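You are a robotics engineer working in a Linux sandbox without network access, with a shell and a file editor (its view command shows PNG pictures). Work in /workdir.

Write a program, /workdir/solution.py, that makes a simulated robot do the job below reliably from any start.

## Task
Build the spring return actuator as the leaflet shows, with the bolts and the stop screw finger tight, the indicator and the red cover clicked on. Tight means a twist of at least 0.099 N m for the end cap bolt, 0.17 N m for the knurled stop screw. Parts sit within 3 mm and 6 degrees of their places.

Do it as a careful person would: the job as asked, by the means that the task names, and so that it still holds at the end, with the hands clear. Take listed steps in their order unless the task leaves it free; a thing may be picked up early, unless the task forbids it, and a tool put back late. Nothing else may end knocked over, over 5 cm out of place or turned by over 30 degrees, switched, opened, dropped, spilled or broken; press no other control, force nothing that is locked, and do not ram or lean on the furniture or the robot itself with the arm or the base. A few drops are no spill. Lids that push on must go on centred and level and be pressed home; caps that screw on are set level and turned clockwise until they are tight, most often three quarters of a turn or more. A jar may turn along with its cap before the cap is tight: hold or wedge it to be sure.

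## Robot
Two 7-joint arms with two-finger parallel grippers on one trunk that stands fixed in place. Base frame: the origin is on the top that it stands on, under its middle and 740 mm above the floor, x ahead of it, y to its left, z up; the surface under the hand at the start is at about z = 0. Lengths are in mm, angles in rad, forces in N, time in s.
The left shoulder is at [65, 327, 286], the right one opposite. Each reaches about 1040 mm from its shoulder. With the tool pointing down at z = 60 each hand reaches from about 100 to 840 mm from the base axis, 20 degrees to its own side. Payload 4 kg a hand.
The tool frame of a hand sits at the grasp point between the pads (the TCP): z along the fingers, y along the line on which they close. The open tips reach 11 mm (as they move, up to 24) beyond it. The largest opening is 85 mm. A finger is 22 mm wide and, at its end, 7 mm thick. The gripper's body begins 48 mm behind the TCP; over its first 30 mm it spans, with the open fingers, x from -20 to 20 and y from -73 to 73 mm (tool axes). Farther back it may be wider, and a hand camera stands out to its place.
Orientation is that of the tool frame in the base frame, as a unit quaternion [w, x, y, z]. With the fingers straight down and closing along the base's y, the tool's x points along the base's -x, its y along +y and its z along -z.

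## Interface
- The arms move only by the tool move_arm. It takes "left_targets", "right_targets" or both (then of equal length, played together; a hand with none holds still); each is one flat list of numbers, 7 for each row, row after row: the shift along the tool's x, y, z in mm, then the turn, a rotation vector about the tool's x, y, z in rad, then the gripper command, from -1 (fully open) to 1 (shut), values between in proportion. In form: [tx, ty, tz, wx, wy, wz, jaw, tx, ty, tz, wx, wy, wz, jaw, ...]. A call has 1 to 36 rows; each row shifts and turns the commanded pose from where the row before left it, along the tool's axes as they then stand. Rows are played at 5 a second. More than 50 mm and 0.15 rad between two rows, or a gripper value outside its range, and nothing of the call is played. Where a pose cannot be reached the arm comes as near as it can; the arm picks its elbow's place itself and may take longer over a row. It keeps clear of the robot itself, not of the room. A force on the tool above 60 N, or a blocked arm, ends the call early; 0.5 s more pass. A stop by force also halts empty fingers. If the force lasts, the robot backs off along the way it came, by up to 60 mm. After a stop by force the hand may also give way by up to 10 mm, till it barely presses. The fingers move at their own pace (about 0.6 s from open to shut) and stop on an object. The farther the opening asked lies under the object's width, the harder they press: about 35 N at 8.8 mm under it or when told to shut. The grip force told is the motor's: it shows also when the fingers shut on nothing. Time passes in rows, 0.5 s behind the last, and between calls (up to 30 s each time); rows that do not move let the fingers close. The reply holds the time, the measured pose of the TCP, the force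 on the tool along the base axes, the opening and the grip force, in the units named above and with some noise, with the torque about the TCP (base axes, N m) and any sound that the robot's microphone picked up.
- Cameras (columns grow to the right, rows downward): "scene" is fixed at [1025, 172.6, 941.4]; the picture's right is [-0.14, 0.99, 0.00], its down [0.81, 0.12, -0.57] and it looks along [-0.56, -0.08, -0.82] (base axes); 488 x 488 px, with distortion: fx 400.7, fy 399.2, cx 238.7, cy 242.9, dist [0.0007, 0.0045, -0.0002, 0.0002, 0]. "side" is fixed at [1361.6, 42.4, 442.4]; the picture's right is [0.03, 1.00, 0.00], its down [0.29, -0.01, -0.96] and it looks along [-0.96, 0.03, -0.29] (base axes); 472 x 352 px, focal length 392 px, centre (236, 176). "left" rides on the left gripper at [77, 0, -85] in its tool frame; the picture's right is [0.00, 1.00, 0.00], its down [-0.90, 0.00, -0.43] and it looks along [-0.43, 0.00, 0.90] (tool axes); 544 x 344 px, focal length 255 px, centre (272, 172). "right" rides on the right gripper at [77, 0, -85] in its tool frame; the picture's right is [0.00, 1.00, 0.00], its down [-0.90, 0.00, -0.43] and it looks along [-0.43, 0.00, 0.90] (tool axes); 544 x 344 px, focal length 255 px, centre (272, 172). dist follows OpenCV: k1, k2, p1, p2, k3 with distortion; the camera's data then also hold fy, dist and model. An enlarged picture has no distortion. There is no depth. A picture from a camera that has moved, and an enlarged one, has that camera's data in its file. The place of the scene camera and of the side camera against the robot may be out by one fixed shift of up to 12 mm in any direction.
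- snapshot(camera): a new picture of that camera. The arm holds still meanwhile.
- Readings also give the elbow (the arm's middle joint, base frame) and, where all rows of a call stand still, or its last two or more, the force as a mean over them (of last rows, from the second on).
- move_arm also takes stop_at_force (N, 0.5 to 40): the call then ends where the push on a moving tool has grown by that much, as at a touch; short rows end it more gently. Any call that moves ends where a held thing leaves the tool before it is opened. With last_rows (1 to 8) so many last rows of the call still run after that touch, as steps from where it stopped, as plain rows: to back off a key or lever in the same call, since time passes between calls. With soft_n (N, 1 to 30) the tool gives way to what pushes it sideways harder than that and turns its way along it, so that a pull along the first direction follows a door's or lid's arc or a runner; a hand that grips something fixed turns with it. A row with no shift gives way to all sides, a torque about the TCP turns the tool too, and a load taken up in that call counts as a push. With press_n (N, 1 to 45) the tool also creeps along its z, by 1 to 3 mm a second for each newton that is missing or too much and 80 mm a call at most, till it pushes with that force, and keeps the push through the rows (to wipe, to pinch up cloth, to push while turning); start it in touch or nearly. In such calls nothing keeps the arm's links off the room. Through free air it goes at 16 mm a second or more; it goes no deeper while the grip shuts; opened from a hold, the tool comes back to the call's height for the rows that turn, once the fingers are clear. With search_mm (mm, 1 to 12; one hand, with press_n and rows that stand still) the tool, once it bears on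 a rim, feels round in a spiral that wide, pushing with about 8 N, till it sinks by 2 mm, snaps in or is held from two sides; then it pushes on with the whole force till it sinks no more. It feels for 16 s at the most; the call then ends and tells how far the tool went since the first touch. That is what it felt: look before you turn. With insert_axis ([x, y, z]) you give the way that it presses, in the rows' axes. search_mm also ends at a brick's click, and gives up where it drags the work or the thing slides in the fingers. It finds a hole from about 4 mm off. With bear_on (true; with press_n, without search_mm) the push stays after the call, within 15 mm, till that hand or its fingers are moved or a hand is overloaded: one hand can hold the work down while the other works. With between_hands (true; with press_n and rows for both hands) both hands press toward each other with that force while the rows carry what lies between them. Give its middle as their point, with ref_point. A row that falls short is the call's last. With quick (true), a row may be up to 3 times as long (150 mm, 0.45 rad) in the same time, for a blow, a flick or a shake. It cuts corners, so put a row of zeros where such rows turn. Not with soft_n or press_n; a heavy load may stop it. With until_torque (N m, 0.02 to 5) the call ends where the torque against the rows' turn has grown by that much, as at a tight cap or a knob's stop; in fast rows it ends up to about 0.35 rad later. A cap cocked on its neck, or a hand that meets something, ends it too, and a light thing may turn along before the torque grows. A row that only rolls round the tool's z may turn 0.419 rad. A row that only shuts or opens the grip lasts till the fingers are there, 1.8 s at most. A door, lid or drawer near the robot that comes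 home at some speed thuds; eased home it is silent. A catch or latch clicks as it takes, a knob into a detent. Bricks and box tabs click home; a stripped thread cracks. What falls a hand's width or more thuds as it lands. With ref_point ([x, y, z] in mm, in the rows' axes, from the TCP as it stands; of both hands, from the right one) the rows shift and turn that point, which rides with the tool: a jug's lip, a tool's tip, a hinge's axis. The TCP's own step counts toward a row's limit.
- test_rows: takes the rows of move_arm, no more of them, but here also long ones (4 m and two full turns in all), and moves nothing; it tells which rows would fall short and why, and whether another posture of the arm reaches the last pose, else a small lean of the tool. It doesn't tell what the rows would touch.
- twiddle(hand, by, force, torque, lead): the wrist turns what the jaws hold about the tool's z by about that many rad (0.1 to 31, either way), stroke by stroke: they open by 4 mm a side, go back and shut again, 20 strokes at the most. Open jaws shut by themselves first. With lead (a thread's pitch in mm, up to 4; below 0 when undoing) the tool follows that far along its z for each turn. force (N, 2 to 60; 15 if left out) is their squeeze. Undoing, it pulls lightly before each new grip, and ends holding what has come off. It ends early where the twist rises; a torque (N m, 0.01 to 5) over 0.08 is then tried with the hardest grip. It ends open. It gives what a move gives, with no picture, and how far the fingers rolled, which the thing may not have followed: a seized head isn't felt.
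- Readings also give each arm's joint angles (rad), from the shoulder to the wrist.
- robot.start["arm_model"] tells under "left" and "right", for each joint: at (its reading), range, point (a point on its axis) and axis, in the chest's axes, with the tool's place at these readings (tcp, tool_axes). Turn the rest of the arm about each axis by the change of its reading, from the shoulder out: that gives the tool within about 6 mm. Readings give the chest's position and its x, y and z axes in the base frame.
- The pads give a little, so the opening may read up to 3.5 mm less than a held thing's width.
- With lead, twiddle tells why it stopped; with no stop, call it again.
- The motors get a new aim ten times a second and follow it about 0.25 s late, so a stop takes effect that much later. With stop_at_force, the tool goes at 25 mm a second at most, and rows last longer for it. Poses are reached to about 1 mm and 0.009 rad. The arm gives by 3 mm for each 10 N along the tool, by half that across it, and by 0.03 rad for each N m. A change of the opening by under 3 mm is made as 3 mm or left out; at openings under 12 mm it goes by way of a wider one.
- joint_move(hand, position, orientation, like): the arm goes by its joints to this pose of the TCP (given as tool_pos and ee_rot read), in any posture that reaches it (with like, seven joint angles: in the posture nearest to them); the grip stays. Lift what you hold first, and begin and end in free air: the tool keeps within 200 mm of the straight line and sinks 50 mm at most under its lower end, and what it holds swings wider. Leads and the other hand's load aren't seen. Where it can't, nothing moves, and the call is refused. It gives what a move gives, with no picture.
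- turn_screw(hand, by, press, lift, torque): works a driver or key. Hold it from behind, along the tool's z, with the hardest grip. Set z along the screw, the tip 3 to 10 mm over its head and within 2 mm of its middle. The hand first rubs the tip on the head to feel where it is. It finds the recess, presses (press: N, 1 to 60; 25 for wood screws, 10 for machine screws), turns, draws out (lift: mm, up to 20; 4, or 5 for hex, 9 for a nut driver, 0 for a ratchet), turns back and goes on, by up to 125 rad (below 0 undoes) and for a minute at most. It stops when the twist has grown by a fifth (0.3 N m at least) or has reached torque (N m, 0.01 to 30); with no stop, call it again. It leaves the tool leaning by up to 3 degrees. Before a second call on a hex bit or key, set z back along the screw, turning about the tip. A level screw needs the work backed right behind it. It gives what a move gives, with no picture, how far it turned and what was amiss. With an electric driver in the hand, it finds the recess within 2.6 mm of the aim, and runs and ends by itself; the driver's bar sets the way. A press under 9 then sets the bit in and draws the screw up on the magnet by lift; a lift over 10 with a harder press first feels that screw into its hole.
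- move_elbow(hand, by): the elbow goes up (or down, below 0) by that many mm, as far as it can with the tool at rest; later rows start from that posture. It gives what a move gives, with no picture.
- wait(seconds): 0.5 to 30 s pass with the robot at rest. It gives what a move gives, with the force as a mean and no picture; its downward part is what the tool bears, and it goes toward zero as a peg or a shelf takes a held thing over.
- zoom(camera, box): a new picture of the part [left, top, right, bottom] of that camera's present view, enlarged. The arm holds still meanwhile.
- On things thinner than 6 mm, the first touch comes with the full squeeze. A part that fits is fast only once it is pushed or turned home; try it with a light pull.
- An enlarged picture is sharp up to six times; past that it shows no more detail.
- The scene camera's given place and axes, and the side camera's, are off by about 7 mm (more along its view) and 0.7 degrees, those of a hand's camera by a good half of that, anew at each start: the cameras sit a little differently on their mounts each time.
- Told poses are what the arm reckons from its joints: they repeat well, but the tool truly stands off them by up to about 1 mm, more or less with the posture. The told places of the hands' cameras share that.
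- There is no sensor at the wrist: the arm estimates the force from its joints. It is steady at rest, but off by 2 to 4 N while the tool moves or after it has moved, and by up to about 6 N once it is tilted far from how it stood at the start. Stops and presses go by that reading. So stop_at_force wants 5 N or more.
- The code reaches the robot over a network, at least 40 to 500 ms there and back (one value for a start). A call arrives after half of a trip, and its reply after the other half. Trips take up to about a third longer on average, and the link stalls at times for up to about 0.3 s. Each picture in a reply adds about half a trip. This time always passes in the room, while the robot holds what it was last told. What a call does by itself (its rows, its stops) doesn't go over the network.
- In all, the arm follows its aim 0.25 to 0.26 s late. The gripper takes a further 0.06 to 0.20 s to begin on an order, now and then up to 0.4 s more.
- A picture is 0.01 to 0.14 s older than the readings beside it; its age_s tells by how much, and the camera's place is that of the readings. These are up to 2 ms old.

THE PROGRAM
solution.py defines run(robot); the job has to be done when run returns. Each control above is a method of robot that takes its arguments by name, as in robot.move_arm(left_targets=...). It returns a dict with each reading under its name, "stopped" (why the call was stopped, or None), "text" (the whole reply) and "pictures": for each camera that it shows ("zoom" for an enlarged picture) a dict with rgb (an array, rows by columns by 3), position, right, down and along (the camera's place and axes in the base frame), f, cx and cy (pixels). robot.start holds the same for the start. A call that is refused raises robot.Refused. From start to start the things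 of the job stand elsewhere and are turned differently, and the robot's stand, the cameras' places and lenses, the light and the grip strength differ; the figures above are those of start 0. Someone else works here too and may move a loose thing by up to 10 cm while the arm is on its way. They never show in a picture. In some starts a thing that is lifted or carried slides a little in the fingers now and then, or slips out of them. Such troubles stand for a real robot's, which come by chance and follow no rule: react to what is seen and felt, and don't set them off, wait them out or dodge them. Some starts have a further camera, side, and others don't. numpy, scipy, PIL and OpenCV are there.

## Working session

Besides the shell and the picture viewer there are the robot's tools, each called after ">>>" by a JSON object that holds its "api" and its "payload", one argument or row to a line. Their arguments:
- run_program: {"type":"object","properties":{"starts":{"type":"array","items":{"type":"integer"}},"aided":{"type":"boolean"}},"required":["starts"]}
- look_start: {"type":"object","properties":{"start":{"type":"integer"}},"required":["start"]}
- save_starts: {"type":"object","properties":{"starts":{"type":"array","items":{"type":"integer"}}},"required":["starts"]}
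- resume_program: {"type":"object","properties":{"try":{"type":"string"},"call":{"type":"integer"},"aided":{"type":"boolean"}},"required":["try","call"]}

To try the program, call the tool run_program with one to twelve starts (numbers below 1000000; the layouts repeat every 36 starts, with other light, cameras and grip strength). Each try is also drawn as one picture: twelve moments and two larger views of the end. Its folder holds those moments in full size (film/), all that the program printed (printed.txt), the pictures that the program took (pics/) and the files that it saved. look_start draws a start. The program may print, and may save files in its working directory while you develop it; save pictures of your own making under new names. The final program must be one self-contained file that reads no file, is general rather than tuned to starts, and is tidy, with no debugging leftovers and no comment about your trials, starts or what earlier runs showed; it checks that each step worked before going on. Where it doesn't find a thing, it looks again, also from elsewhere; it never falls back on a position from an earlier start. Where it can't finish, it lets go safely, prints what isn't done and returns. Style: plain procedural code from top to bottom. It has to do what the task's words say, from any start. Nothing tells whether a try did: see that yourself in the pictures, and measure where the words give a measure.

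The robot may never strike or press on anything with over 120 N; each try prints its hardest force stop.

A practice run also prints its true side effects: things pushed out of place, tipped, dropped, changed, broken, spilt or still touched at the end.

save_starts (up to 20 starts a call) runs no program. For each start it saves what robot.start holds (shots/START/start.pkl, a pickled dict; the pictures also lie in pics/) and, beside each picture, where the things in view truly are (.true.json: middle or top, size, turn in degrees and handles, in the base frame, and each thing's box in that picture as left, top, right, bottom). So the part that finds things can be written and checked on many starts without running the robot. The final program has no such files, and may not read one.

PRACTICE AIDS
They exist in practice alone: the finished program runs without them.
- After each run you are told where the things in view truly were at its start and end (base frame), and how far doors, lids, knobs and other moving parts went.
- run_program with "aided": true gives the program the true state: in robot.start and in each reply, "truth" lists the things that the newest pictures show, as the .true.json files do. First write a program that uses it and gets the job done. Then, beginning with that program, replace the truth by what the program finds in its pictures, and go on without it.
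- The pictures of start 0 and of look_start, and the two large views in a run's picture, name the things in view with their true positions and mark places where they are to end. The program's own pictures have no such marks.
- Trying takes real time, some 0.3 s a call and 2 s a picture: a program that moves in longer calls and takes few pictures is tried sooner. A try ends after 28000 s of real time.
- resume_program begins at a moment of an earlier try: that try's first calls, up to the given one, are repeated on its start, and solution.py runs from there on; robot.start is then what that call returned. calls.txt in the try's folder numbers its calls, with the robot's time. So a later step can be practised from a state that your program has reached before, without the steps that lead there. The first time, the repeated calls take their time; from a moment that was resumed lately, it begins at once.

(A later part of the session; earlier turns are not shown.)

```bash
cd /workdir; cat src/50_find.py src/55_look.py
```

```text
# ---------------------------------------------------------------- finding things

CELL = 2.0  # mm to a cell of the bench's maps
WHOLE_BENCH = vec(-80, -420), vec(900, 640)
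GREYS = ("dark", "metal", "white")


def standing(things):
    """The things that can hide others: all but the flat holders."""
    return [thing for thing in things if thing["kind"] == "foot" or KINDS[thing["kind"]][1] != "dark"]


def middle_of(kind, pose):
    return pose[0] + pose[1] @ FORMS[kind]["middle"]


def colour_maps(colour, pics, region, floor):
    """Gives a function for the map, at a height, of how far the pictures agree on a colour nothing known explains."""
    layers, size = [], tuple(np.ceil((region[1] - region[0]) / CELL).astype(int).tolist())
    for pic in pics:
        alike, unlike = [*pic["fingers"], *POSTS], []
        for thing in standing(S["things"]):
            own = KINDS.get(thing["kind"], (0, "metal"))[1]
            same = own == colour or (own in GREYS and colour in GREYS) or thing["kind"] in ("body", "leaflet")
            if middle_of(thing["kind"], thing["pose"])[2] > floor - 1:
                (alike if same else unlike).append((FORMS[thing["kind"]], thing["pose"]))
        free = 1 - silhouette(pic, alike)
        like = likeness(cv2.GaussianBlur(pic["rgb"], (0, 0), 0.8), colour) * free
        layers.append(np.dstack([like, np.maximum(free * (1 - silhouette(pic, unlike)), like)]))

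    @functools.lru_cache(24)
    def level(z):
        total = np.zeros((size[1], size[0], 2), np.float32)
        for pic, layer in zip(pics, layers):
            K = np.array([[pic["f"], 0, pic["centre"][0]], [0, pic["f"], pic["centre"][1]], [0, 0, 1]])
            H = K @ pic["axes"].T @ np.column_stack([CELL * EX, CELL * EY, vec(*region[0], z) - pic["at"]])
            warped = cv2.warpPerspective(layer, H, size, flags=cv2.INTER_LINEAR | cv2.WARP_INVERSE_MAP)
            total += warped * (H[2, 0] * np.arange(size[0]) + H[2, 1] * np.arange(size[1])[:, None] + H[2, 2] > 0)[..., None]
        return (total[..., 0] + 0.1) / (total[..., 1] + 0.3)

    return level


def resting_poses(kind, up, lift):
    """The poses, over the bench's origin, of a thing that rests with a given side up, turned every way."""
    form, period = FORMS[kind], KINDS[kind][2]
    R = frame(up, EX + 0.01 * EY if abs(up[2]) > 0.99 else EZ).T
    z = S["bench"] + lift - (form["corners"] @ up).min()
    span, step = period if abs(up[2]) > 0.99 else 360, 15 if form["size"] < 100 else 5
    return [(z * EZ, about(EZ, yaw) @ R) for yaw in range(0, max(span, 1), step)]


def halo(form, R):
    """Points round a thing, level with its core, at which its colour has ended."""
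    if len(form["halo"]):
        return form["halo"]
    outward = np.concatenate([circle(r, 12) for r in (8, 12, 16, 21)]) @ R
    X = (form["core"][:, None] + outward).reshape(-1, 3)
    X = X[np.abs(distance(form, (np.zeros(3), np.eye(3)), X) - 7) < 2]
    return X[np.argsort(np.arctan2(*(X @ R.T).T[:2]))][np.linspace(0, len(X) - 1, 16).astype(int)]


def votes(kind, pics, region, wanted, floor=0):
    """The likeliest poses of a kind of thing by its colour alone, a few for each way in which it can rest.

    With a floor it is looked for at that height, on top of the assembly.
    """
    form, level, found = FORMS[kind], colour_maps(KINDS[kind][1], pics, region, floor), []
    pad = int(form["size"] / CELL) + 15
    for up, lift in [(up, lift) for up, lifts in KINDS[kind][3] for lift in ((floor,) if floor else lifts)]:
        poses, padded, best, which = resting_poses(kind, up, lift), {}, np.float32(-1), 0
        core, rim = form["core"], halo(form, poses[0][1])
        marks, weights = np.concatenate([core, rim]), [1 / len(core)] * len(core) + [-0.9 / len(rim)] * len(rim)
        for k, pose in enumerate(poses):
            vote = 0
            for (x, y, z), weight in zip(marks @ pose[1].T + pose[0], weights):
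                z, column, row = 3 * round(z / 3), pad + round(x / CELL), pad + round(y / CELL)
                if z not in padded:
                    padded[z] = np.pad(level(z) - 1 / 3, pad)
                vote = vote + weight * padded[z][row:row - 2 * pad, column:column - 2 * pad]
            best, which = np.maximum(best, vote), np.where(vote > best, k, which)
        smooth = cv2.GaussianBlur(best, (0, 0), 1.5)
        rows, columns = np.nonzero((smooth == ndimage.maximum_filter(smooth, 9)) & (best > 0.08))
        peaks = [(smooth[row, column], moved(poses[which[row, column]], vec(*region[0], 0) + CELL * vec(column, row, 0)))
                 for row, column in zip(rows, columns)]
        peaks = (peak for peak in sorted(peaks, key=lambda peak: -peak[0]) if not overlaps(kind, peak[1]))
        found += itertools.islice(peaks, wanted)
    return found


def in_sight(kind, pose, pic, blockers):
    """Which of a thing's core points a picture shows, and where."""
    X = FORMS[kind]["core"] @ pose[1].T + pose[0]
    uv = project(pic, X)
    seen = inside(pic, uv, 2)
    for form, other in [*pic["fingers"], *blockers] if seen.any() else ():
        seen &= ~hidden(form, other, X, pic["at"])
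    return seen, uv


def colour_share(kind, pose, pics, blockers):
    """How much of a thing at this pose has its colour in the pictures."""
    likes = []
    for pic in pics:
        seen, uv = in_sight(kind, pose, pic, blockers)
        likes += list(likeness(sample(pic["rgb"], uv), KINDS[kind][1])[seen])
    return float(np.mean(likes)) if likes else 0.0


def blockers_near(pose, *left_out):
    """The shapes that may hide a part of a thing at this pose; the body is sunk a little, as its bore lies open."""
    return [(FORMS[thing["kind"]], moved(thing["pose"], -3 * EZ * (thing["kind"] == "body")))
            for thing in S["things"] if all(thing is not out for out in left_out)
            and np.linalg.norm(thing["pose"][0] - pose[0]) < 2 * FORMS[thing["kind"]]["size"] + 60]


def spun(pose, degrees, axis=EZ):
    return pose[0], about(axis, degrees) @ pose[1]


def overlaps(kind, pose):
    """Whether a thing at this pose would stand where a known one does."""
    X = FORMS[kind]["core"] @ pose[1].T + pose[0]
    if KINDS[kind][1] == "dark":
        X[:, 2] = S["bench"] + 2
    skin = FORMS[kind]["skin"] @ pose[1].T + pose[0]
    return (any((distance(FORMS[thing["kind"]], thing["pose"], X) < -0.5).mean() > 0.2 for thing in S["things"])
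            or any((distance(FORMS[kind], twin["pose"], skin) < -1).mean() > 0.08 for twin in known(kind)))


def hovers(kind, pose, *left_out):
    """How far a thing at this pose is from anything that could bear it."""
    X = np.concatenate([FORMS[kind]["skin"], FORMS[kind]["corners"]]) @ pose[1].T + pose[0]
    return gaps(X, np.zeros(len(X)), others(*left_out)).min()


def examine(kind, pose, pics):
    """Draws a rough pose onto the pictures; gives (score, pose)."""
    form, blockers = FORMS[kind], blockers_near(pose)
    shown = [in_sight(kind, pose, pic, blockers)[0].mean() for pic in pics]
    pics = [pics[k] for k in sorted(range(len(pics)), key=lambda k: -shown[k] * pics[k]["f"] ** 0.2)[:6] if shown[k] > 0.2]
    if not pics or colour_share(kind, pose, pics, blockers) < 0.15:
        return 0.0, pose
    span = max(KINDS[kind][2], 1) if abs(pose[1][2, 2]) > 0.99 else 360
    step = min(15, 280 / np.linalg.norm((form["skin"] @ pose[1].T)[:, :2], axis=1).max())
    turns = np.arange(0, span, step) if span < 52 * step else (step * np.arange(-3, 4) + vec(0, 180)[:, None]).ravel()
    rough = scan(form, [spun(pose, turn_by) for turn_by in turns], pics[:3], (EX, EY), 6.0, blockers, 80)
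    loose = 5 if kind == "piston" else 0.3
    free = freedom([3 * EX, 3 * EY, (3 if kind in ("piston", "body") else 0.3) * EZ], [loose * EX, loose * EY, 4 * EZ])
    found = []
    for _, pose in rough[:2]:
        pose, share = fit(form, pose, pics, free, 2.5, blockers)
        share *= min(1.0, colour_share(kind, pose, pics, blockers) / 0.5)
        found.append((share * (0.6 if kind != "piston" and hovers(kind, pose) > 3 else 1), pose))
    return best_of(found)


def detect(kind, pics, wanted, region=WHOLE_BENCH, floor=0):
    """Adds to the known things up to so many of a kind that the pictures show; gives those."""
    seen = [(*examine(kind, pose, pics), vote) for vote, pose in votes(kind, pics, region, wanted + 2, floor)]
    added = []
    for score, pose, vote in sorted(seen, key=lambda entry: -entry[0] * min(entry[2], 0.6)):
        if score > 0.25 and len(added) < wanted and not overlaps(kind, pose):
            added.append({"kind": kind, "pose": pose, "fitted": False})
            S["things"].append(added[-1])
    return added


def known(kind):
    return [thing for thing in S["things"] if thing["kind"] == kind]


def missing(kind):
    return KINDS[kind][0] - len(known(kind))


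def forget(thing):
    S["things"] = [other for other in S["things"] if other is not thing]


def pad_sightings(pics):
    """For whole views that show the open fingers well: the picture, the pads' corners, and where they fall in it."""
    seen, corners = [], PAD_FACES.reshape(-1, 3)
    for pic in pics:
        told, bare = pic["fingers"][0][1], dict(pic, fingers=[])
        tries = [moved(told, pic["axes"][:, 2] * depth) for depth in range(-12, 13, 2)]
        pose = scan(FORMS["pads"], tries, [bare], pic["axes"].T, 8)[0][1]
        for reach in (2.0, 1.0):
            pose, share = fit(FORMS["pads"], pose, [bare], freedom(3 * np.eye(3), 0.5 * np.eye(3)), reach)
        if share > 0.75:
            seen.append((bare, corners @ told[1].T + told[0], project(pic, corners @ pose[1].T + pose[0])))
    return seen


def adjust_camera(pics, pads):
    """Finds the body's place and the camera's error from pictures of the body's top; tells whether that worked."""
    body, marks = S["body"], np.concatenate([BOLT_PLACES + BODY_TOP * EZ, circle(39, 4, BODY_TOP + 5)])
    seen, top = [], body["pose"][0] + BODY_TOP * body["pose"][1][:, 2]
    body["pose"] = top - BODY_TOP * EZ, frame(EZ, body["pose"][1][:, 0])
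    for pic in pics:
        sight = frame(top - pic["at"], EX + 0.1 * EY)
        tries = [moved(body["pose"], sight[:, 2] * depth) for depth in range(-20, 21, 4)]
        pose = scan(FORMS["body"], tries, [pic], sight.T, 14)[0][1]
        for reach in (3.0, 1.2):
            pose, share = fit(FORMS["body"], pose, [pic], freedom(np.eye(3) * 4, np.eye(3) * 1.5), reach, centre=top)
        if share > 0.65:
            seen.append((pic, project(pic, marks @ pose[1].T + pose[0])))
    if len(seen) < 4:
        return False

    def misfit(x):
        pose = nudged(body["pose"], vec(*x[6:9], 0, 0, x[9]), body["pose"][0])
        errors = [x[:3] / 4, x[3:6] / 0.008, x[6:9] / 20]
        for pic, uv in seen:
            place_camera(pic, x[:6])
            off = (project(pic, marks @ pose[1].T + pose[0]) - uv) * np.linalg.norm(top - pic["at"]) / pic["f"]
            errors += [off.mean(0) / 0.25, (off - off.mean(0)).ravel() / 0.08]
        for pic, corners, uv in pads:
            place_camera(pic, x[:6])
            errors.append((project(pic, corners) - uv).ravel() / 1.0)
        return np.concatenate(errors)

    x = least_squares(misfit, np.concatenate([S["camera_error"], np.zeros(4)]), loss="soft_l1",
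                      x_scale=vec(1, 1, 1, 0.005, 0.005, 0.005, 1, 1, 1, 0.005)).x
    S["camera_error"] = x[:6]
    body["pose"] = nudged(body["pose"], vec(*x[6:9], 0, 0, x[9]), body["pose"][0])
    S["bench"] = body["pose"][0][2]
    for pic in pics:
        place_camera(pic, x[:6])
    return True


# ---------------------------------------------------------------- looking round

# Places (x, y) of the camera high over the bench and the side that it faces from; the second lot is for what is missed.
STATIONS = ([(700, 200, 315), (502, -5, 315), (290, -215, 315), (220, 195, 225)],
            [(150, -170, 270), (330, 60, 20), (480, 330, 0), (780, 400, 330), (620, 80, 260)])
# Azimuth, lean and distance of the views of the body's top by which the camera is calibrated.
CALIBRATION_VIEWS = ([(225, 0, 190), (270, -20, 300), (315, 25, 200), (0, -25, 180), (45, 0, 190), (80, -15, 260),
                      (340, 5, 170)], [(250, 10, 220), (295, -10, 170), (20, 15, 240), (60, -25, 200)])


def overview(pose):
    """The whole view from a pose, then four enlarged quarters of what the fingers leave free of it."""
    if not visit(pose):
        return []
    size = S["view"]["size"]
    corners = [size * (x, y) for x in (1 / 12, 1 / 2) for y in (0, 5 / 12)]
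    return [shoot([0, 0, *size])] + [shoot([*corner, *(corner + size * 5 / 12)]) for corner in corners]


def look_round(stations):
    """Pictures of the whole bench, taken from high enough to pass over whatever stands on it."""
    unseen = {"kind": "unseen", "pose": (np.zeros(3), np.eye(3))}
    S["things"].append(unseen)
    try:
        park(HELPER)
        if known("body"):
            forget(unseen)
        return [pic for x, y, az in stations
                for pic in overview((vec(x, y, 420) - tool_down(az) @ CAMERA_PLACE, tool_down(az)))]
    finally:
        forget(unseen)


def balance_colours(pics):
    """Takes the light's colour from the brown of the bench."""
    grid = np.array([(x, y, 0) for x in range(100, 700, 20) for y in range(-200, 400, 20)], float)
    rgb = np.concatenate([sample(pic["rgb"], project(pic, grid))[inside(pic, project(pic, grid))] for pic in pics])
    brown = rgb[(rgb[:, 0] > 1.2 * rgb[:, 2]) & (rgb[:, 1] > rgb[:, 2]) & (rgb[:, 0] > rgb[:, 1])]
    S["gain"] = BENCH_COLOUR / np.median(brown if len(brown) > 200 else rgb, axis=0)


def calibrate(whole_views):
    """Looks at the body's top from several sides; tells whether its place and the camera's error came out."""
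    pics, pads = [], pad_sightings(whole_views)
    for views in CALIBRATION_VIEWS:
        top = S["body"]["pose"][0] + BODY_TOP * EZ
        for pose in (view_pose(top, *view) for view in views):
            if visit(pose):
                pics.append(look(top, 75))
        if adjust_camera(pics, pads) and adjust_camera(pics, pads):
            return True
    return False


def in_body(point, R=np.eye(3)):
    return compose(S["body"]["pose"], (vec(*point), R))


def side_hole_share(turned, pics):
    """How well the pictures show the side hole where it would be with the body turned by so much."""
    hole = compose(spun(S["body"]["pose"], turned), (vec(0, -48, SHAFT_HEIGHT), frame(-EY, EX)))
    facing = [pic for pic in pics if angle_between(pic["at"] - hole[0], hole[1][:, 2]) < 70]
    return fit(FORMS["side hole"], hole, facing, freedom(0.3 * np.eye(3)), 1.5)[1]


def find_side_hole(pics):
    """Turns the body's frame so that its -y points out of the side hole."""
    for turned in sorted(range(0, 360, 90), key=lambda turned: -side_hole_share(turned, pics)):
        out = spun(S["body"]["pose"], turned)[1] @ -EY
        hole = S["body"]["pose"][0] + 48 * out + SHAFT_HEIGHT * EZ
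        for pose in (view_pose(hole, azimuth(out) + aside, 20, 200) for aside in (0, 25, -25)):
            if visit(pose) and side_hole_share(turned, [look(hole, 40)]) > 0.35:
                S["body"]["pose"] = spun(S["body"]["pose"], turned)
                return
    raise Trouble("the body's side hole was not found")


def survey():
    """Finds the body, calibrates the camera on it, and finds everything else on the bench."""
    pics = []
    for stations in STATIONS:
        pics += look_round(stations)
        if not known("body"):
            balance_colours(pics)
            S["things"] = []
            if not detect("body", pics[::5], 1):
                continue
            S["body"] = known("body")[0]
            detect("leaflet", pics[::5], 1)
            if not calibrate(pics[::5]):
                S["things"] = []
                continue
            for pic in pics:
                place_camera(pic, S["camera_error"])
            find_side_hole(pics)
            S["things"] = [S["body"], {"kind": "foot", "pose": S["body"]["pose"]}]
        for kind in filter(missing, KINDS):
            detect(kind, pics[::5] if kind == "leaflet" else pics, missing(kind))
        if not any(map(missing, KINDS)):
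            break
    if not known("body"):
        raise Trouble("the body was not found")


def top_height():
    """How high the flat top of the assembly is by now."""
    return CAP_TOP if any(cap["fitted"] for cap in known("end cap")) else BODY_TOP


def places_to_look(near):
    """Pictures, region and floor for each stage of a search: round a point, on the assembly, all over the bench."""
    if near is not None:
        spot = vec(*near[:2], S["bench"])
        views = [view_pose(spot, az, lean, 380) for lean in (-15, 0) for az in (315, 50, 230, 0, 270, 100)]
        yield sum(itertools.islice(filter(None, map(overview, views)), 3), []), (spot[:2] - 180, spot[:2] + 180), 0
    top = in_body((0, 0, top_height()))[0]
    views = filter(visit, (view_pose(top, az, 0, 230) for az in (315, 45, 225, 0, 270)))
    yield [look(top, 75) for _ in itertools.islice(views, 3)], (top[:2] - 70, top[:2] + 70), top_height()
    pics = []
    for stations in STATIONS:
        pics += look_round(stations)
        yield pics, WHOLE_BENCH, 0


def loose_parts():
    return [thing for thing in S["things"] if thing["kind"] in JOBS and not thing["fitted"]]


def seems_gone(thing, pics):
    """Whether pictures that should show a part at its known place don't."""
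    blockers = blockers_near(thing["pose"], thing)
    pics = [pic for pic in pics if in_sight(thing["kind"], thing["pose"], pic, blockers)[0].mean() > 0.6]
    return len(pics) > 2 and refit(thing, thing["pose"], pics, freedom([2 * EX, 2 * EY]), 1.5)[0] < 0.22


def search(kind, near=None):
    """Looks for a part that isn't where it was, and gives it; others that have been moved are found anew too."""
    for pics, region, floor in places_to_look(near):
        doubtful = [thing for thing in loose_parts() if not floor and seems_gone(thing, pics)]
        for thing in doubtful:
            forget(thing)
        found = detect(kind, pics, 1, region, floor)
        for thing in doubtful:
            if not detect(thing["kind"], pics, 1, region) and not overlaps(thing["kind"], thing["pose"]):
                S["things"].append(thing)
        note("looked for", kind, floor, [thing["pose"] for thing in found][0] if found else None, [thing["kind"] for thing in doubtful])
        if found:
            return found[0]
    raise DeadEnd(f"no {kind} was found")


def close_pictures(thing, leans=(-10, 5, 20)):
    """Takes picture after picture of a thing from places where it shows well, each from another side."""
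    form, pose, blockers = FORMS[thing["kind"]], thing["pose"], blockers_near(thing["pose"], thing) + POSTS
    X, middle = form["skin"][::max(1, len(form["skin"]) // 50)] @ pose[1].T + pose[0], middle_of(thing["kind"], pose)
    options = []
    for az, lean, away in itertools.product(range(15, 360, 30), leans, (150, 220, 320)):
        view = view_pose(middle, az, lean, away + form["radius"])
        for cost, joints in postures(HAND, view)[:1]:
            eye = view[0] + view[1] @ CAMERA_PLACE
            options.append((cost + 10 * covered(X, eye, blockers) + away / 120 - lean / 40, joints, view, eye))
    while options:
        options.sort(key=lambda option: option[0] + 0.7 * np.abs(option[1] - joint_angles(HAND)).max())
        _, _, view, eye = options.pop(0)
        if visit(view):
            options = [option for option in options if angle_between(option[3] - middle, eye - middle) > 35]
            yield look(middle, form["radius"] + 12)


def two_pictures(thing):
    return list(itertools.islice(close_pictures(thing), 2))


def refit(thing, pose, pics, free, reach):
    """Draws a pose of a thing onto close pictures; gives (score, pose)."""
    kind, blockers = thing["kind"], blockers_near(pose, thing)
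    pose, share = fit(FORMS[kind], pose, pics, free, reach, blockers, middle_of(kind, pose))
    return share * min(1.0, colour_share(kind, pose, pics, blockers) / 0.4), pose


def settled(kind, pose):
    """The pose set exactly into the way of resting that it is near, if the thing has a flat or round side to rest on."""
    for up, _ in KINDS[kind][3] if kind != "piston" else ():
        axis = pose[1][:, 2]
        lean = angle_between(axis, EZ) - angle_between(up, EZ)
        if abs(lean) < 6:
            R = turn(np.cross(axis, EZ) / max(np.hypot(*axis[:2]), 1e-9) * np.radians(lean))
            middle = middle_of(kind, pose)
            return middle + R @ (pose[0] - middle), R @ pose[1]
    return pose


def bar_evidence(thing, pose, pics):
    """How plainly the pictures show the indicator's black bar where it would be at this pose."""
    X, likes = BAR_MARKS @ pose[1].T + pose[0], []
    for pic in pics:
        seen = inside(pic, project(pic, X), 2)
        for blocker in [(FORMS["indicator"], pose), *pic["fingers"], *blockers_near(pose, thing)]:
            seen &= ~hidden(*blocker, X, pic["at"])
        left, bar, right = (sample(pic["rgb"], project(pic, X + y * pose[1][:, 1]))[seen, 0] + 1 for y in (-5.5, 0, 5.5))
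        likes += list(np.clip(4 * (1 - bar / np.minimum(left, right)), 0, 1) - 0.3)
    return np.sum(likes) / (len(likes) + len(X) / 2)


def rack_evidence(thing, pose, pics):
    """How plainly the pictures show the piston's rack where it would be at this pose."""
    blockers = [(FORMS["piston disc"], pose), *blockers_near(pose, thing)]
    shown = sum(len(outline(FORMS["piston rack"], pose, pic, blockers)[0]) for pic in pics)
    return fit(FORMS["piston rack"], pose, pics, freedom(0.3 * np.eye(3)), 1.0, blockers)[1] * shown / (shown + 50) - 0.1


def told_apart(thing, turns, evidence, pics):
    """Of the turns that leave a thing's outline much the same, the one that shows; looks from lower down until one does."""
    poses, more = [(thing["pose"][0], thing["pose"][1] @ R) for R in turns], close_pictures(thing, (20, 30, 40))
    while True:
        score, pose = best_of((evidence(thing, pose, pics), pose) for pose in poses)
        note("told apart", round(score, 2), len(pics))
        pic = next(more, None) if score < 0.22 and len(pics) < 7 else None
        if pic is None:
            return pose
        pics.append(pic)


def leaning(kind, pose, by):
    """A pose tipped by a rotation vector about the thing's middle, its lowest point kept as high as it was."""
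    tipped = nudged(pose, vec(0, 0, 0, *by), middle_of(kind, pose))
    was, now = (place[2] + (FORMS[kind]["corners"] @ R[2]).min() for place, R in (pose, tipped))
    return moved(tipped, (was - now) * EZ)


def any_tilt(thing, pose, pics):
    """Draws a part onto close pictures with every freedom, also as leaning on something; gives (score, pose)."""
    kind, found = thing["kind"], [refit(thing, pose, pics, freedom(2 * np.eye(3), 3 * np.eye(3)), 2.0)]
    if found[0][0] < 0.75:
        tipped = [leaning(kind, pose, heading(az) * np.radians(tilt))
                  for tilt, step in ((10, 45), (20, 30), (30, 20)) for az in range(0, 360, step)]
        for _, rough in scan(FORMS[kind], tipped, pics, (EX, EY), 10.0, blockers_near(pose, thing))[:4]:
            score, rough = refit(thing, rough, pics, freedom(3 * np.eye(3), 5 * np.eye(3)), 3.0)
            found.append((score - 0.05, rough))
    return best_of(found)


def inspect(thing):
    """Looks closely at a loose part for its exact pose, and finds it anew where it has gone."""
    kind = thing["kind"]
    for _ in range(4):
        pics, middle = two_pictures(thing), middle_of(kind, thing["pose"])
        forget(thing)
        floor = top_height() * (middle[2] > BODY_TOP - 30)
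        likely = votes(kind, pics, (middle[:2] - 50, middle[:2] + 50), 1, floor)
        rough = [examine(kind, pose, pics) for pose in (thing["pose"], *(pose for _, pose in likely))]
        least = max(0.05, 0.5 * max(score for score, _ in rough))
        score, thing["pose"] = best_of([any_tilt(thing, pose, pics) for score, pose in rough if score > least] or rough)
        if score > 0.4 and (floor or not overlaps(kind, thing["pose"])):
            S["things"].append(thing)
            if kind == "piston":
                thing["pose"] = told_apart(thing, [about(EZ, spin) for spin in range(0, 360, 60)], rack_evidence, pics)
            if kind == "indicator":
                turns = [about(EY, flip) @ about(EZ, spin) for flip in (0, 180) for spin in range(0, 180, 10)]
                thing["pose"] = told_apart(thing, turns, bar_evidence, pics)
            spin = [4 * thing["pose"][1][:, 2]] if KINDS[kind][2] else []
            free_score, free_pose = refit(thing, thing["pose"], pics, freedom(2 * np.eye(3), 3 * np.eye(3)), 2.0)
            score, pose = refit(thing, settled(kind, free_pose), pics, freedom(2 * np.eye(3), [3 * EZ, *spin]), 1.2)
            thing["score"], thing["pose"] = (score, pose) if score > free_score - 0.08 else (free_score, free_pose)
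            thing["sunk"] = np.clip(-hovers(kind, thing["pose"], thing), 0, 1.6) * (kind != "bolt")
            note("inspected", kind, thing["pose"], round(score, 2), round(free_score, 2))
            return
        note("not there", kind, thing["pose"], score)
        found = search(kind, middle)
        thing["pose"] = found["pose"]
        S["things"] = [thing if other is found else other for other in S["things"]]
    raise Trouble(f"the {kind} could not be made out")
```

```bash
cd /workdir; cat src/60_grasp.py
```

```text
# ---------------------------------------------------------------- taking and putting down

# A part is gripped across a width that it has over a stretch of its axis, the fingers reaching down to one of the
# lows; a ring is gripped by its wall, at that radius. Grips after the first serve only to put a part somewhere handier.
Grip = collections.namedtuple("Grip", "width stretch lows wall", defaults=[0])
GRIPS = {
    "pinion": [Grip(17.6, (18, 51), (22.5,)), Grip(26, (-31, 18), (-12, -28)), Grip(17.6, (-61, -31), (-56,))],
    "bush": [Grip(33.4, (0.5, 11), (1.9,)), Grip(33.4, (0.5, 11), (-7,))],
    "collar": [Grip(29.4, (-4, 4), (-3.1,))],
    "indicator": [Grip(37.4, (-8, 8), (-7, -4))],
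    "piston": [Grip(16, (0, 16), (2,))],
    "spring": [Grip(15.6, (-19, 19), (8, 2, -4))],
    "seal": [Grip(4.6, (-2.3, 2.3), (-2.8, -1.4), 42.6)],
    "end cap": [Grip(29.6, (36, 52), (38.5,))],
    "bolt": [Grip(13, (0, 10), (-1.5, -4.5, -8)), Grip(7.6, (-50, 0), (-25, -38, -52))],
    "washer": [Grip(20.6, (-1.5, 1.5), (-2.8, -1.2, -0.6))],
    "stop screw": [Grip(21.6, (0, 12.6), (0, -5)), Grip(9.4, (-29, 0), (-25, -34))],
    "cover": [Grip(28, (0, 13.7), (4, 1.5))],
}
# A part first meets the assembly at entry mm from its place and is let go short mm from it. Stopping up to guided mm
# before that, it is led by chamfers and only wants a press; up to engaged mm before, it is safe to let go of.
# Its turn about its axis is right every key degrees; 0 stands for any.
Job = collections.namedtuple("Job", "entry short guided engaged key")
JOBS = {"pinion": Job(94, 14, 0, 2.5, 0), "bush": Job(40, 0, 13, 13, 0), "collar": Job(18, 0, 9, 4, 0),
        "indicator": Job(10, 0, 6, 5, 180), "piston": Job(71, 0, 12, 8, 360), "spring": Job(32, 0, 0, 3.5, 0),
        "seal": Job(32, 5.5, 0, 4, 0), "end cap": Job(28, 0, 7, 6, 90), "bolt": Job(50, 7.4, 0, 1.5, 0),
        "washer": Job(3, 3, 0, 3, 0), "stop screw": Job(29, 9, 0, 2.5, 0), "cover": Job(11, 0, 0, 5, 0)}
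TWO_WAY = ("collar", "spring", "washer", "seal")  # the same from both ends
SPINS = range(0, 360, 15)
SPUN = {spin: about(EZ, spin) for spin in SPINS}
STEEPEST_PICK, STEEPEST_DELIVERY = 56, 85  # degrees by which the hand may lean


def hold_pose(grip, tilt, past, low, flip, spin):
    """The tool's pose in a part's frame: tilted off the axis, its tips past it and its lowest corner at low.

    On a wall the hand is tilted outwards.
    """
    R = about(EY, tilt) @ frame(-EZ, heading(flip))
    tip = vec(-past, 0, low + 11 * np.sin(np.radians(tilt)))
    if grip.wall:
        R = about(EX, -tilt) @ frame(-EZ, heading(flip))
        tip = vec(0, grip.wall + low * np.tan(np.radians(tilt)), low)
    return compose((np.zeros(3), about(EZ, spin)), (tip - R[:, 2] * tip_reach(grip.width), R))


def hold_sorts(grip, anywhere):
    """The ways to take a grip, but for the spin about the part's axis, as (cost, way): by how well the pads bear."""
    if grip.wall:
        return [(2.0 * grip.lows.index(low), (grip, tilt, 0, low, flip))
                for tilt in (15, 8, 0) for low in grip.lows for flip in (0, 180)]
    z, length, sorts = np.linspace(*grip.stretch, 40), grip.stretch[1] - grip.stretch[0], []
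    lows = (*grip.lows, grip.stretch[0] - 6, grip.stretch[0] - 14) if anywhere else grip.lows
    for tilt, past, low in itertools.product((*range(0, 91, 10), 110, 130), (-2, 0, 2.5, 5, 8), lows):
        sine, cosine = np.sin(np.radians(tilt)), np.cos(np.radians(tilt))
        above = z - low - 11 * sine
        depth, aside = past * sine + above * cosine, past * cosine - above * sine
        bearing = np.mean(np.clip(depth / min(5, length / 2), 0, 1) * np.clip((11 - np.abs(aside)) / 2, 0, 1)) * length
        sorts.append((bearing, (past * cosine / 8) ** 2 + 0.3 * lows.index(low), (grip, tilt, past, low)))
    ample = min(max(sort[0] for sort in sorts), 18 if grip is GRIPS["pinion"][0] else 9)
    return [(cost + 8 * max(0, 1 - bearing / ample) ** 2, (*way, flip))
            for bearing, cost, way in sorts if bearing > 0.4 * ample for flip in (0, 180)]


def backed(pose, by):
    """A tool pose drawn back along its fingers."""
    return moved(pose, -by * pose[1][:, 2])


def crowding(poses, width, obstacles, ample=7):
    """A cost for how far the hand's room at these poses falls short of ample."""
    gap = hand_gaps(poses, width, obstacles).min(0)
    things, own = gap[:len(obstacles) + 1], gap[len(obstacles) + 1:]
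    if things.min() < 0.3 or own.min() < 9:
        return np.inf
    return np.sum((np.maximum(0, ample - things) / 5) ** 2) + np.sum((np.maximum(0, 35 - own) / 12) ** 2)


def stance(poses, hand=HAND):
    """A cost for the arm's posture at the first of these poses and for its lean there, and its joint angles."""
    found = postures(hand, poses[0])
    if not found or not all(reachable(hand, pose) for pose in poses[1:]) or forearm_gap(hand, [found[0][1]]) < 5:
        return np.inf, None
    return 0.5 * found[0][0] + (angle_between(poses[0][1][:, 2], -EZ) / 35) ** 2, found[0][1]


def best_delivery(thing, hold, width, goals, out):
    """The cheapest of the goals for a part in a given hold, as (cost, tool pose, joint angles)."""
    best, tried = (np.inf, None, None), []
    for pose in (compose(goal, hold) for goal in goals):
        if angle_between(pose[1][:, 2], -EZ) < STEEPEST_DELIVERY:
            tried.append((*stance([pose, moved(pose, out * (JOBS[thing["kind"]].entry + 20))]), pose))
    for cost, joints, pose in sorted(tried, key=lambda entry: entry[0]):
        if cost < best[0]:
            poses = [moved(pose, 2 * out), backed(moved(pose, 2 * out), 15), backed(pose, 45), moved(pose, 25 * out)]
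            cost += crowding(poses, width + 3, others(thing))
            best = min(best, (cost, pose, joints), key=lambda entry: entry[0])
    return best


def best_approach(thing, pose, width):
    """The cost of gripping a part at a tool pose, with the opening to come in with and the joint angles.

    Where the part seems sunk into what it lies on, that is taken to be lower by as much.
    """
    pose = moved(pose, thing["sunk"] * EZ)
    cramp = crowding([pose, moved(pose, 15 * EZ), moved(pose, 50 * EZ)], width, others(thing))
    cost, joints = stance([pose, backed(pose, 80), moved(pose, 50 * EZ)]) if cramp < np.inf else (np.inf, None)
    if cost == np.inf:
        return cost, None, None
    X = FORMS[thing["kind"]]["core"] @ thing["pose"][1].T + thing["pose"][0]
    eye = compose(backed(pose, 25), (CAMERA_PLACE, np.eye(3)))[0]
    cost += cramp / 2 + 2 * covered(X, eye, blockers_near(thing["pose"], thing))
    cost += sum(4 for place, R in thing.get("tried", ())
                if np.linalg.norm(place - pose[0]) < 20 and np.linalg.norm(rotvec(R.T @ pose[1])) < 0.3)
    way = [backed(pose, by) for by in (0, 12, 30, 55, 80)]
    tight, spare = min((crowding(way, width + spare, others()) + (14 - spare) ** 2 / 60, spare) for spare in (14, 8, 4))
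    return cost + tight, width + spare, joints


def grasp_options(thing, goal_lean, anywhere):
    """The grips worth trying on a part as it lies, as (least cost, own cost, way, end, spin), cheapest first."""
    kind, R, options = thing["kind"], thing["pose"][1], []
    ends = [R, R @ about(EX, 180)] if kind in TWO_WAY else [R]
    if not KINDS[kind][2]:
        ends = [frame(end[:, 2], EZ if abs(end[2, 2]) < 0.99 else S["body"]["pose"][1][:, 0]) for end in ends]
    sorts = [sort for grip in GRIPS[kind][:None if anywhere else 1] for sort in hold_sorts(grip, anywhere)]
    for (cost, way), end, spin in itertools.product(sorts, ends, SPINS):
        (ahead, aside, upward), tilt = end[2] @ SPUN[spin], np.radians(way[1])
        lean = np.degrees(np.arccos(np.clip(np.sin(tilt) * ahead + np.cos(tilt) * upward, -1, 1)))
        if lean < STEEPEST_PICK and abs(goal_lean - way[1]) < STEEPEST_DELIVERY:
            cost += (aside / 0.3) ** 2 + (wrap(spin - 30, 60) * upward / 12) ** 2 * (kind == "bolt")
            options.append((cost + (lean / 35) ** 2 + ((goal_lean - way[1]) / 35) ** 2, cost, way, end, spin))
    return sorted(options, key=lambda option: option[0])


def plan_grasp(thing, goals, out, approaches, deliveries, anywhere=False):
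    """The best grip for taking a part to one of the goals, which it nears from the side that out points to; or None.

    Approaches and deliveries keep what has been worked out for the part where it lies, and for these goals.
    """
    key, place, best, patience = JOBS[thing["kind"]].key, thing["pose"][0], {"cost": np.inf}, 120
    for least, cost, way, end, spin in grasp_options(thing, angle_between(goals[0][1][:, 2], EZ), anywhere):
        if least > min(best["cost"] - 0.3, 12) or patience <= 0:
            break
        hold, width = hold_pose(*way, spin), way[0].width
        here, there = (way, end.tobytes(), spin), (*way, spin % key if key else 0)
        if cost + deliveries.get(there, (0,))[0] >= best["cost"] - 0.3:
            continue
        if here not in approaches:
            approaches[here] = best_approach(thing, compose((place, end), hold), width)
        approach, spread, joints = approaches[here]
        patience -= best["cost"] < 4
        if cost + approach >= best["cost"] - 0.3:
            continue
        if there not in deliveries:
            deliveries[there] = best_delivery(thing, hold_pose(*there), width, goals, out)
        delivery, pose, far_joints = deliveries[there]
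        cost += approach + delivery + (0.2 * np.abs(joints - far_joints).max() if delivery < np.inf else 0)
        if cost < best["cost"]:
            best = {"cost": cost, "pose": (place, end), "grip": way[0], "hold": hold, "opening": spread,
                    "goal": compose(pose, inverse(hold))}
            note("", best.update(way=(*way[1:], spin, way[0].width)))
    return best if best["cost"] < np.inf else None


def centred(grip, hold):
    """A part's pose in the tool frame once the closing fingers have drawn it to their middle."""
    place, R = inverse(hold)
    if grip.wall:
        wall = place + R @ (grip.wall * unit(hold[0] * (1, 1, 0)))
        return place - wall[1] * EY, R
    gripped = np.mean(grip.stretch) * EZ
    level = frame(R[:, 2] * (1, 0, 1), R[:, 0])
    return (place + R @ gripped) * (1, 0, 1) - level @ gripped, level


def holding():
    """Whether the fingers stand as wide as the part that they should hold."""
    return S["held"] is not None and -3.8 < opening(HAND) - S["held"]["grip"].width < 3


def held_pose():
    return compose(tool(HAND), S["held"]["in_hand"])


def seen_in_hand(slides):
    """The held part's pose in the tool frame as the camera shows it, with a score; it may have slid down by so much."""
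    thing, (place, R) = S["held"], tool(HAND)
    kind, pose = thing["kind"], compose(held_pose(), thing["bias"])
    pic, blockers = look(middle_of(kind, pose), FORMS[kind]["radius"] + 12), blockers_near(pose)
    down, across, _ = frame(R[:, 1], -EZ).T
    free = freedom([3 * down, 0.5 * across], [4 * R[:, 1]] + [3 * pose[1][:, 2]] * bool(JOBS[kind].key))
    pads = place + R[:, 2] * (tip_reach(opening(HAND)) - 6)
    found = [fit(FORMS[kind], moved(pose, slide * down), [pic], free, 2.0, blockers, pads) for slide in slides]
    pose, share = max(found, key=lambda entry: entry[1])
    return compose(inverse(tool(HAND)), pose), share


def check_hold():
    """Makes sure that the part is still held, and allows for it if it has slid in the fingers."""
    thing = S["held"]
    if not holding():
        raise Trouble(f"the {thing['kind']} is no longer in the fingers")
    seen, share = seen_in_hand((0, 3, 6, 9))
    seen = compose(seen, inverse(thing["bias"]))
    shift, R = compose(inverse(thing["in_hand"]), seen)
    note("slide", thing["kind"], shift, np.degrees(rotvec(R)), round(share, 2), round(thing["share"], 2))
    if share > 0.6 * thing["share"] and (np.linalg.norm(shift) > 1.3 or np.degrees(np.linalg.norm(rotvec(R))) > 2.5):
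        thing["in_hand"] = seen


def still_there(thing, pics):
    """Sets a part's place by the pictures taken on the way down to it; raises where they don't show it there."""
    kind, blockers = thing["kind"], blockers_near(thing["pose"], thing)
    pics = [pic for pic in pics if in_sight(kind, thing["pose"], pic, blockers)[0].mean() > 0.3]
    if pics:
        _, pose = refit(thing, thing["pose"], pics, freedom([2 * EX, 2 * EY], [2 * EZ]), 2.0)
        score = fit(FORMS[kind], pose, pics[-1:], freedom([0.3 * EX, 0.3 * EY]), 1.0, blockers)[1]
        note("hover", kind, pose[0] - thing["pose"][0], round(score, 2), round(thing["score"], 2))
        if score < 0.45 * thing["score"] or np.linalg.norm(middle_of(kind, pose) - middle_of(kind, thing["pose"])) > 4:
            raise Trouble(f"the {kind} is not where it was")
        thing["pose"] = pose


def come_down(thing, hold, width):
    """Brings the open fingers round a part, looking at it on the way; for a flat washer, down until they touch."""
    set_jaws(HAND, width)
    travel(HAND, backed(compose(thing["pose"], hold), 80))
    pics = []
    for back in (80, 25):
        if back < 80:
            checked(line(HAND, backed(compose(thing["pose"], hold), back), step=20))
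        pics.append(look(middle_of(thing["kind"], thing["pose"]), FORMS[thing["kind"]]["radius"] + 10))
        still_there(thing, pics)
    pose = compose(thing["pose"], hold)
    lies_flat = thing["kind"] == "washer" and hand_gaps([pose], width, others(thing)).min() < 2.5
    line(HAND, backed(pose, 18), backed(pose, -4 * lies_flat), step=5, stop_at_force=7 if lies_flat else 10)
    if np.linalg.norm(tool(HAND)[0] - pose[0]) > 3 + lies_flat:
        raise Trouble(f"the fingers met something on their way to the {thing['kind']}")


def take(thing, grasp):
    """Grips a part and lifts it."""
    thing["pose"], thing["grip"] = grasp["pose"], grasp["grip"]
    thing.setdefault("tried", []).append(compose(grasp["pose"], grasp["hold"]))
    come_down(thing, grasp["hold"], grasp["opening"])
    set_jaws(HAND, 0)
    thing["in_hand"] = centred(thing["grip"], compose(inverse(thing["pose"]), tool(HAND)))
    thing["bias"], S["held"] = (np.zeros(3), np.eye(3)), thing
    if not holding():
        S["held"] = None
        set_jaws(HAND, grasp["opening"])
        raise Trouble(f"the fingers did not close on the {thing['kind']}")
    forget(thing)
    seen, thing["share"] = seen_in_hand((0,))
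    thing["bias"] = compose(inverse(thing["in_hand"]), seen)
    note("bias", thing["kind"], thing["bias"][0], np.degrees(rotvec(thing["bias"][1])), opening(HAND))
    checked(line(HAND, moved(S["aim"][HAND], 20 * EZ), moved(S["aim"][HAND], 50 * EZ), step=15))


def let_go():
    """Opens the fingers, draws them back, and counts the part among the things that stand about."""
    thing = S["held"]
    thing["pose"], S["held"] = held_pose(), None
    S["things"].append(thing)
    set_jaws(HAND, thing["grip"].width + 6)
    line(HAND, backed(S["aim"][HAND], 20), backed(S["aim"][HAND], 45), step=15)


def put_down(pose):
    """Lowers the held part on to the bench, or a holder, at a pose and lets go of it."""
    there = compose(pose, inverse(S["held"]["in_hand"]))
    travel(HAND, moved(there, 45 * EZ))
    checked(line(HAND, moved(there, 15 * EZ)))
    line(HAND, moved(there, -3 * EZ), step=3, stop_at_force=6)
    let_go()


def free_spots():
    """Places on the bench among the holders where there is most room for a part."""
    anchors = [thing["pose"][0] for thing in S["things"] if thing["kind"] == "foot" or KINDS[thing["kind"]][1] == "dark"]
    spots = np.array([a + (b - a) * share for a, b in itertools.combinations(anchors, 2)
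                      for share in np.arange(0.2, 0.85, 0.1)]).reshape(-1, 3) * (1, 1, 0)
    room = np.min([distance(form, pose, spots + (S["bench"] + 3) * EZ) - 30 * (form["corners"][:, 2].max() > 100)
                   for form, pose in others() + POSTS], axis=0)
    chosen = []
    for spot in spots[np.argsort(-room)][:np.sum(room > 0.6 * room.max(initial=0))]:
        if all(np.linalg.norm(spot - other) > 60 for other in chosen):
            chosen.append(spot)
    return chosen[:3]


def plan_set_up(thing, goals, out=None):
    """A grip for putting a part down elsewhere, turned towards the goals as far as can be; or None.

    Given the side from which the goals are neared, it tries for a place from which the part can go on to them.
    """
    kind, was, approaches, deliveries, first = thing["kind"], thing["pose"], {}, {}, None
    ups = [up for up, lifts in KINDS[kind][3] if 0 in lifts] + list(circle(1, 12)) * (kind == "indicator")
    for up in sorted(ups, key=lambda up: min(angle_between(up, R[2]) for _, R in goals)):
        place, R = resting_poses(kind, up, 0)[0]
        rests = [(spot + place, about(EZ, yaw) @ R) for spot in free_spots() for yaw in range(0, 360, 30)]
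        for _ in range(5 if kind in TWO_WAY or angle_between(up, was[1][2]) < 100 or not KINDS[kind][2] else 0):
            grasp = plan_grasp(thing, rests, EZ, approaches, {}, anywhere=True) if rests else None
            if grasp is None:
                break
            thing["pose"], first = grasp["goal"], first or grasp
            onward = grasp if out is None else plan_grasp(thing, goals, out, {}, deliveries)
            thing["pose"] = was
            if onward and onward["cost"] < 11:
                return grasp
            rests = [rest for rest in rests if np.linalg.norm(rotvec(rest[1].T @ grasp["goal"][1])) > 0.6]
        if first:
            return first
    return None


def set_up(thing, goals, out):
    """Puts a part that can't be gripped for its goals down elsewhere, or else a loose one that is in the way."""
    def gap(other):
        return distance(FORMS[other["kind"]], other["pose"], middle_of(thing["kind"], thing["pose"]))

    near = [other for other in loose_parts() if other is not thing and "cleared away" not in other and gap(other) < 70]
    for mover in [thing, *sorted(near, key=gap)]:
        if mover is not thing:
            mover["cleared away"] = True
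            inspect(mover)
        grasp = plan_set_up(thing, goals, out) if mover is thing else plan_set_up(mover, [mover["pose"]])
        if grasp:
            note("set up", mover["kind"], grasp["way"], grasp["goal"], grasp["cost"])
            take(mover, grasp)
            return put_down(grasp["goal"])
    raise DeadEnd(f"the {thing['kind']} can't be gripped where it lies")
```

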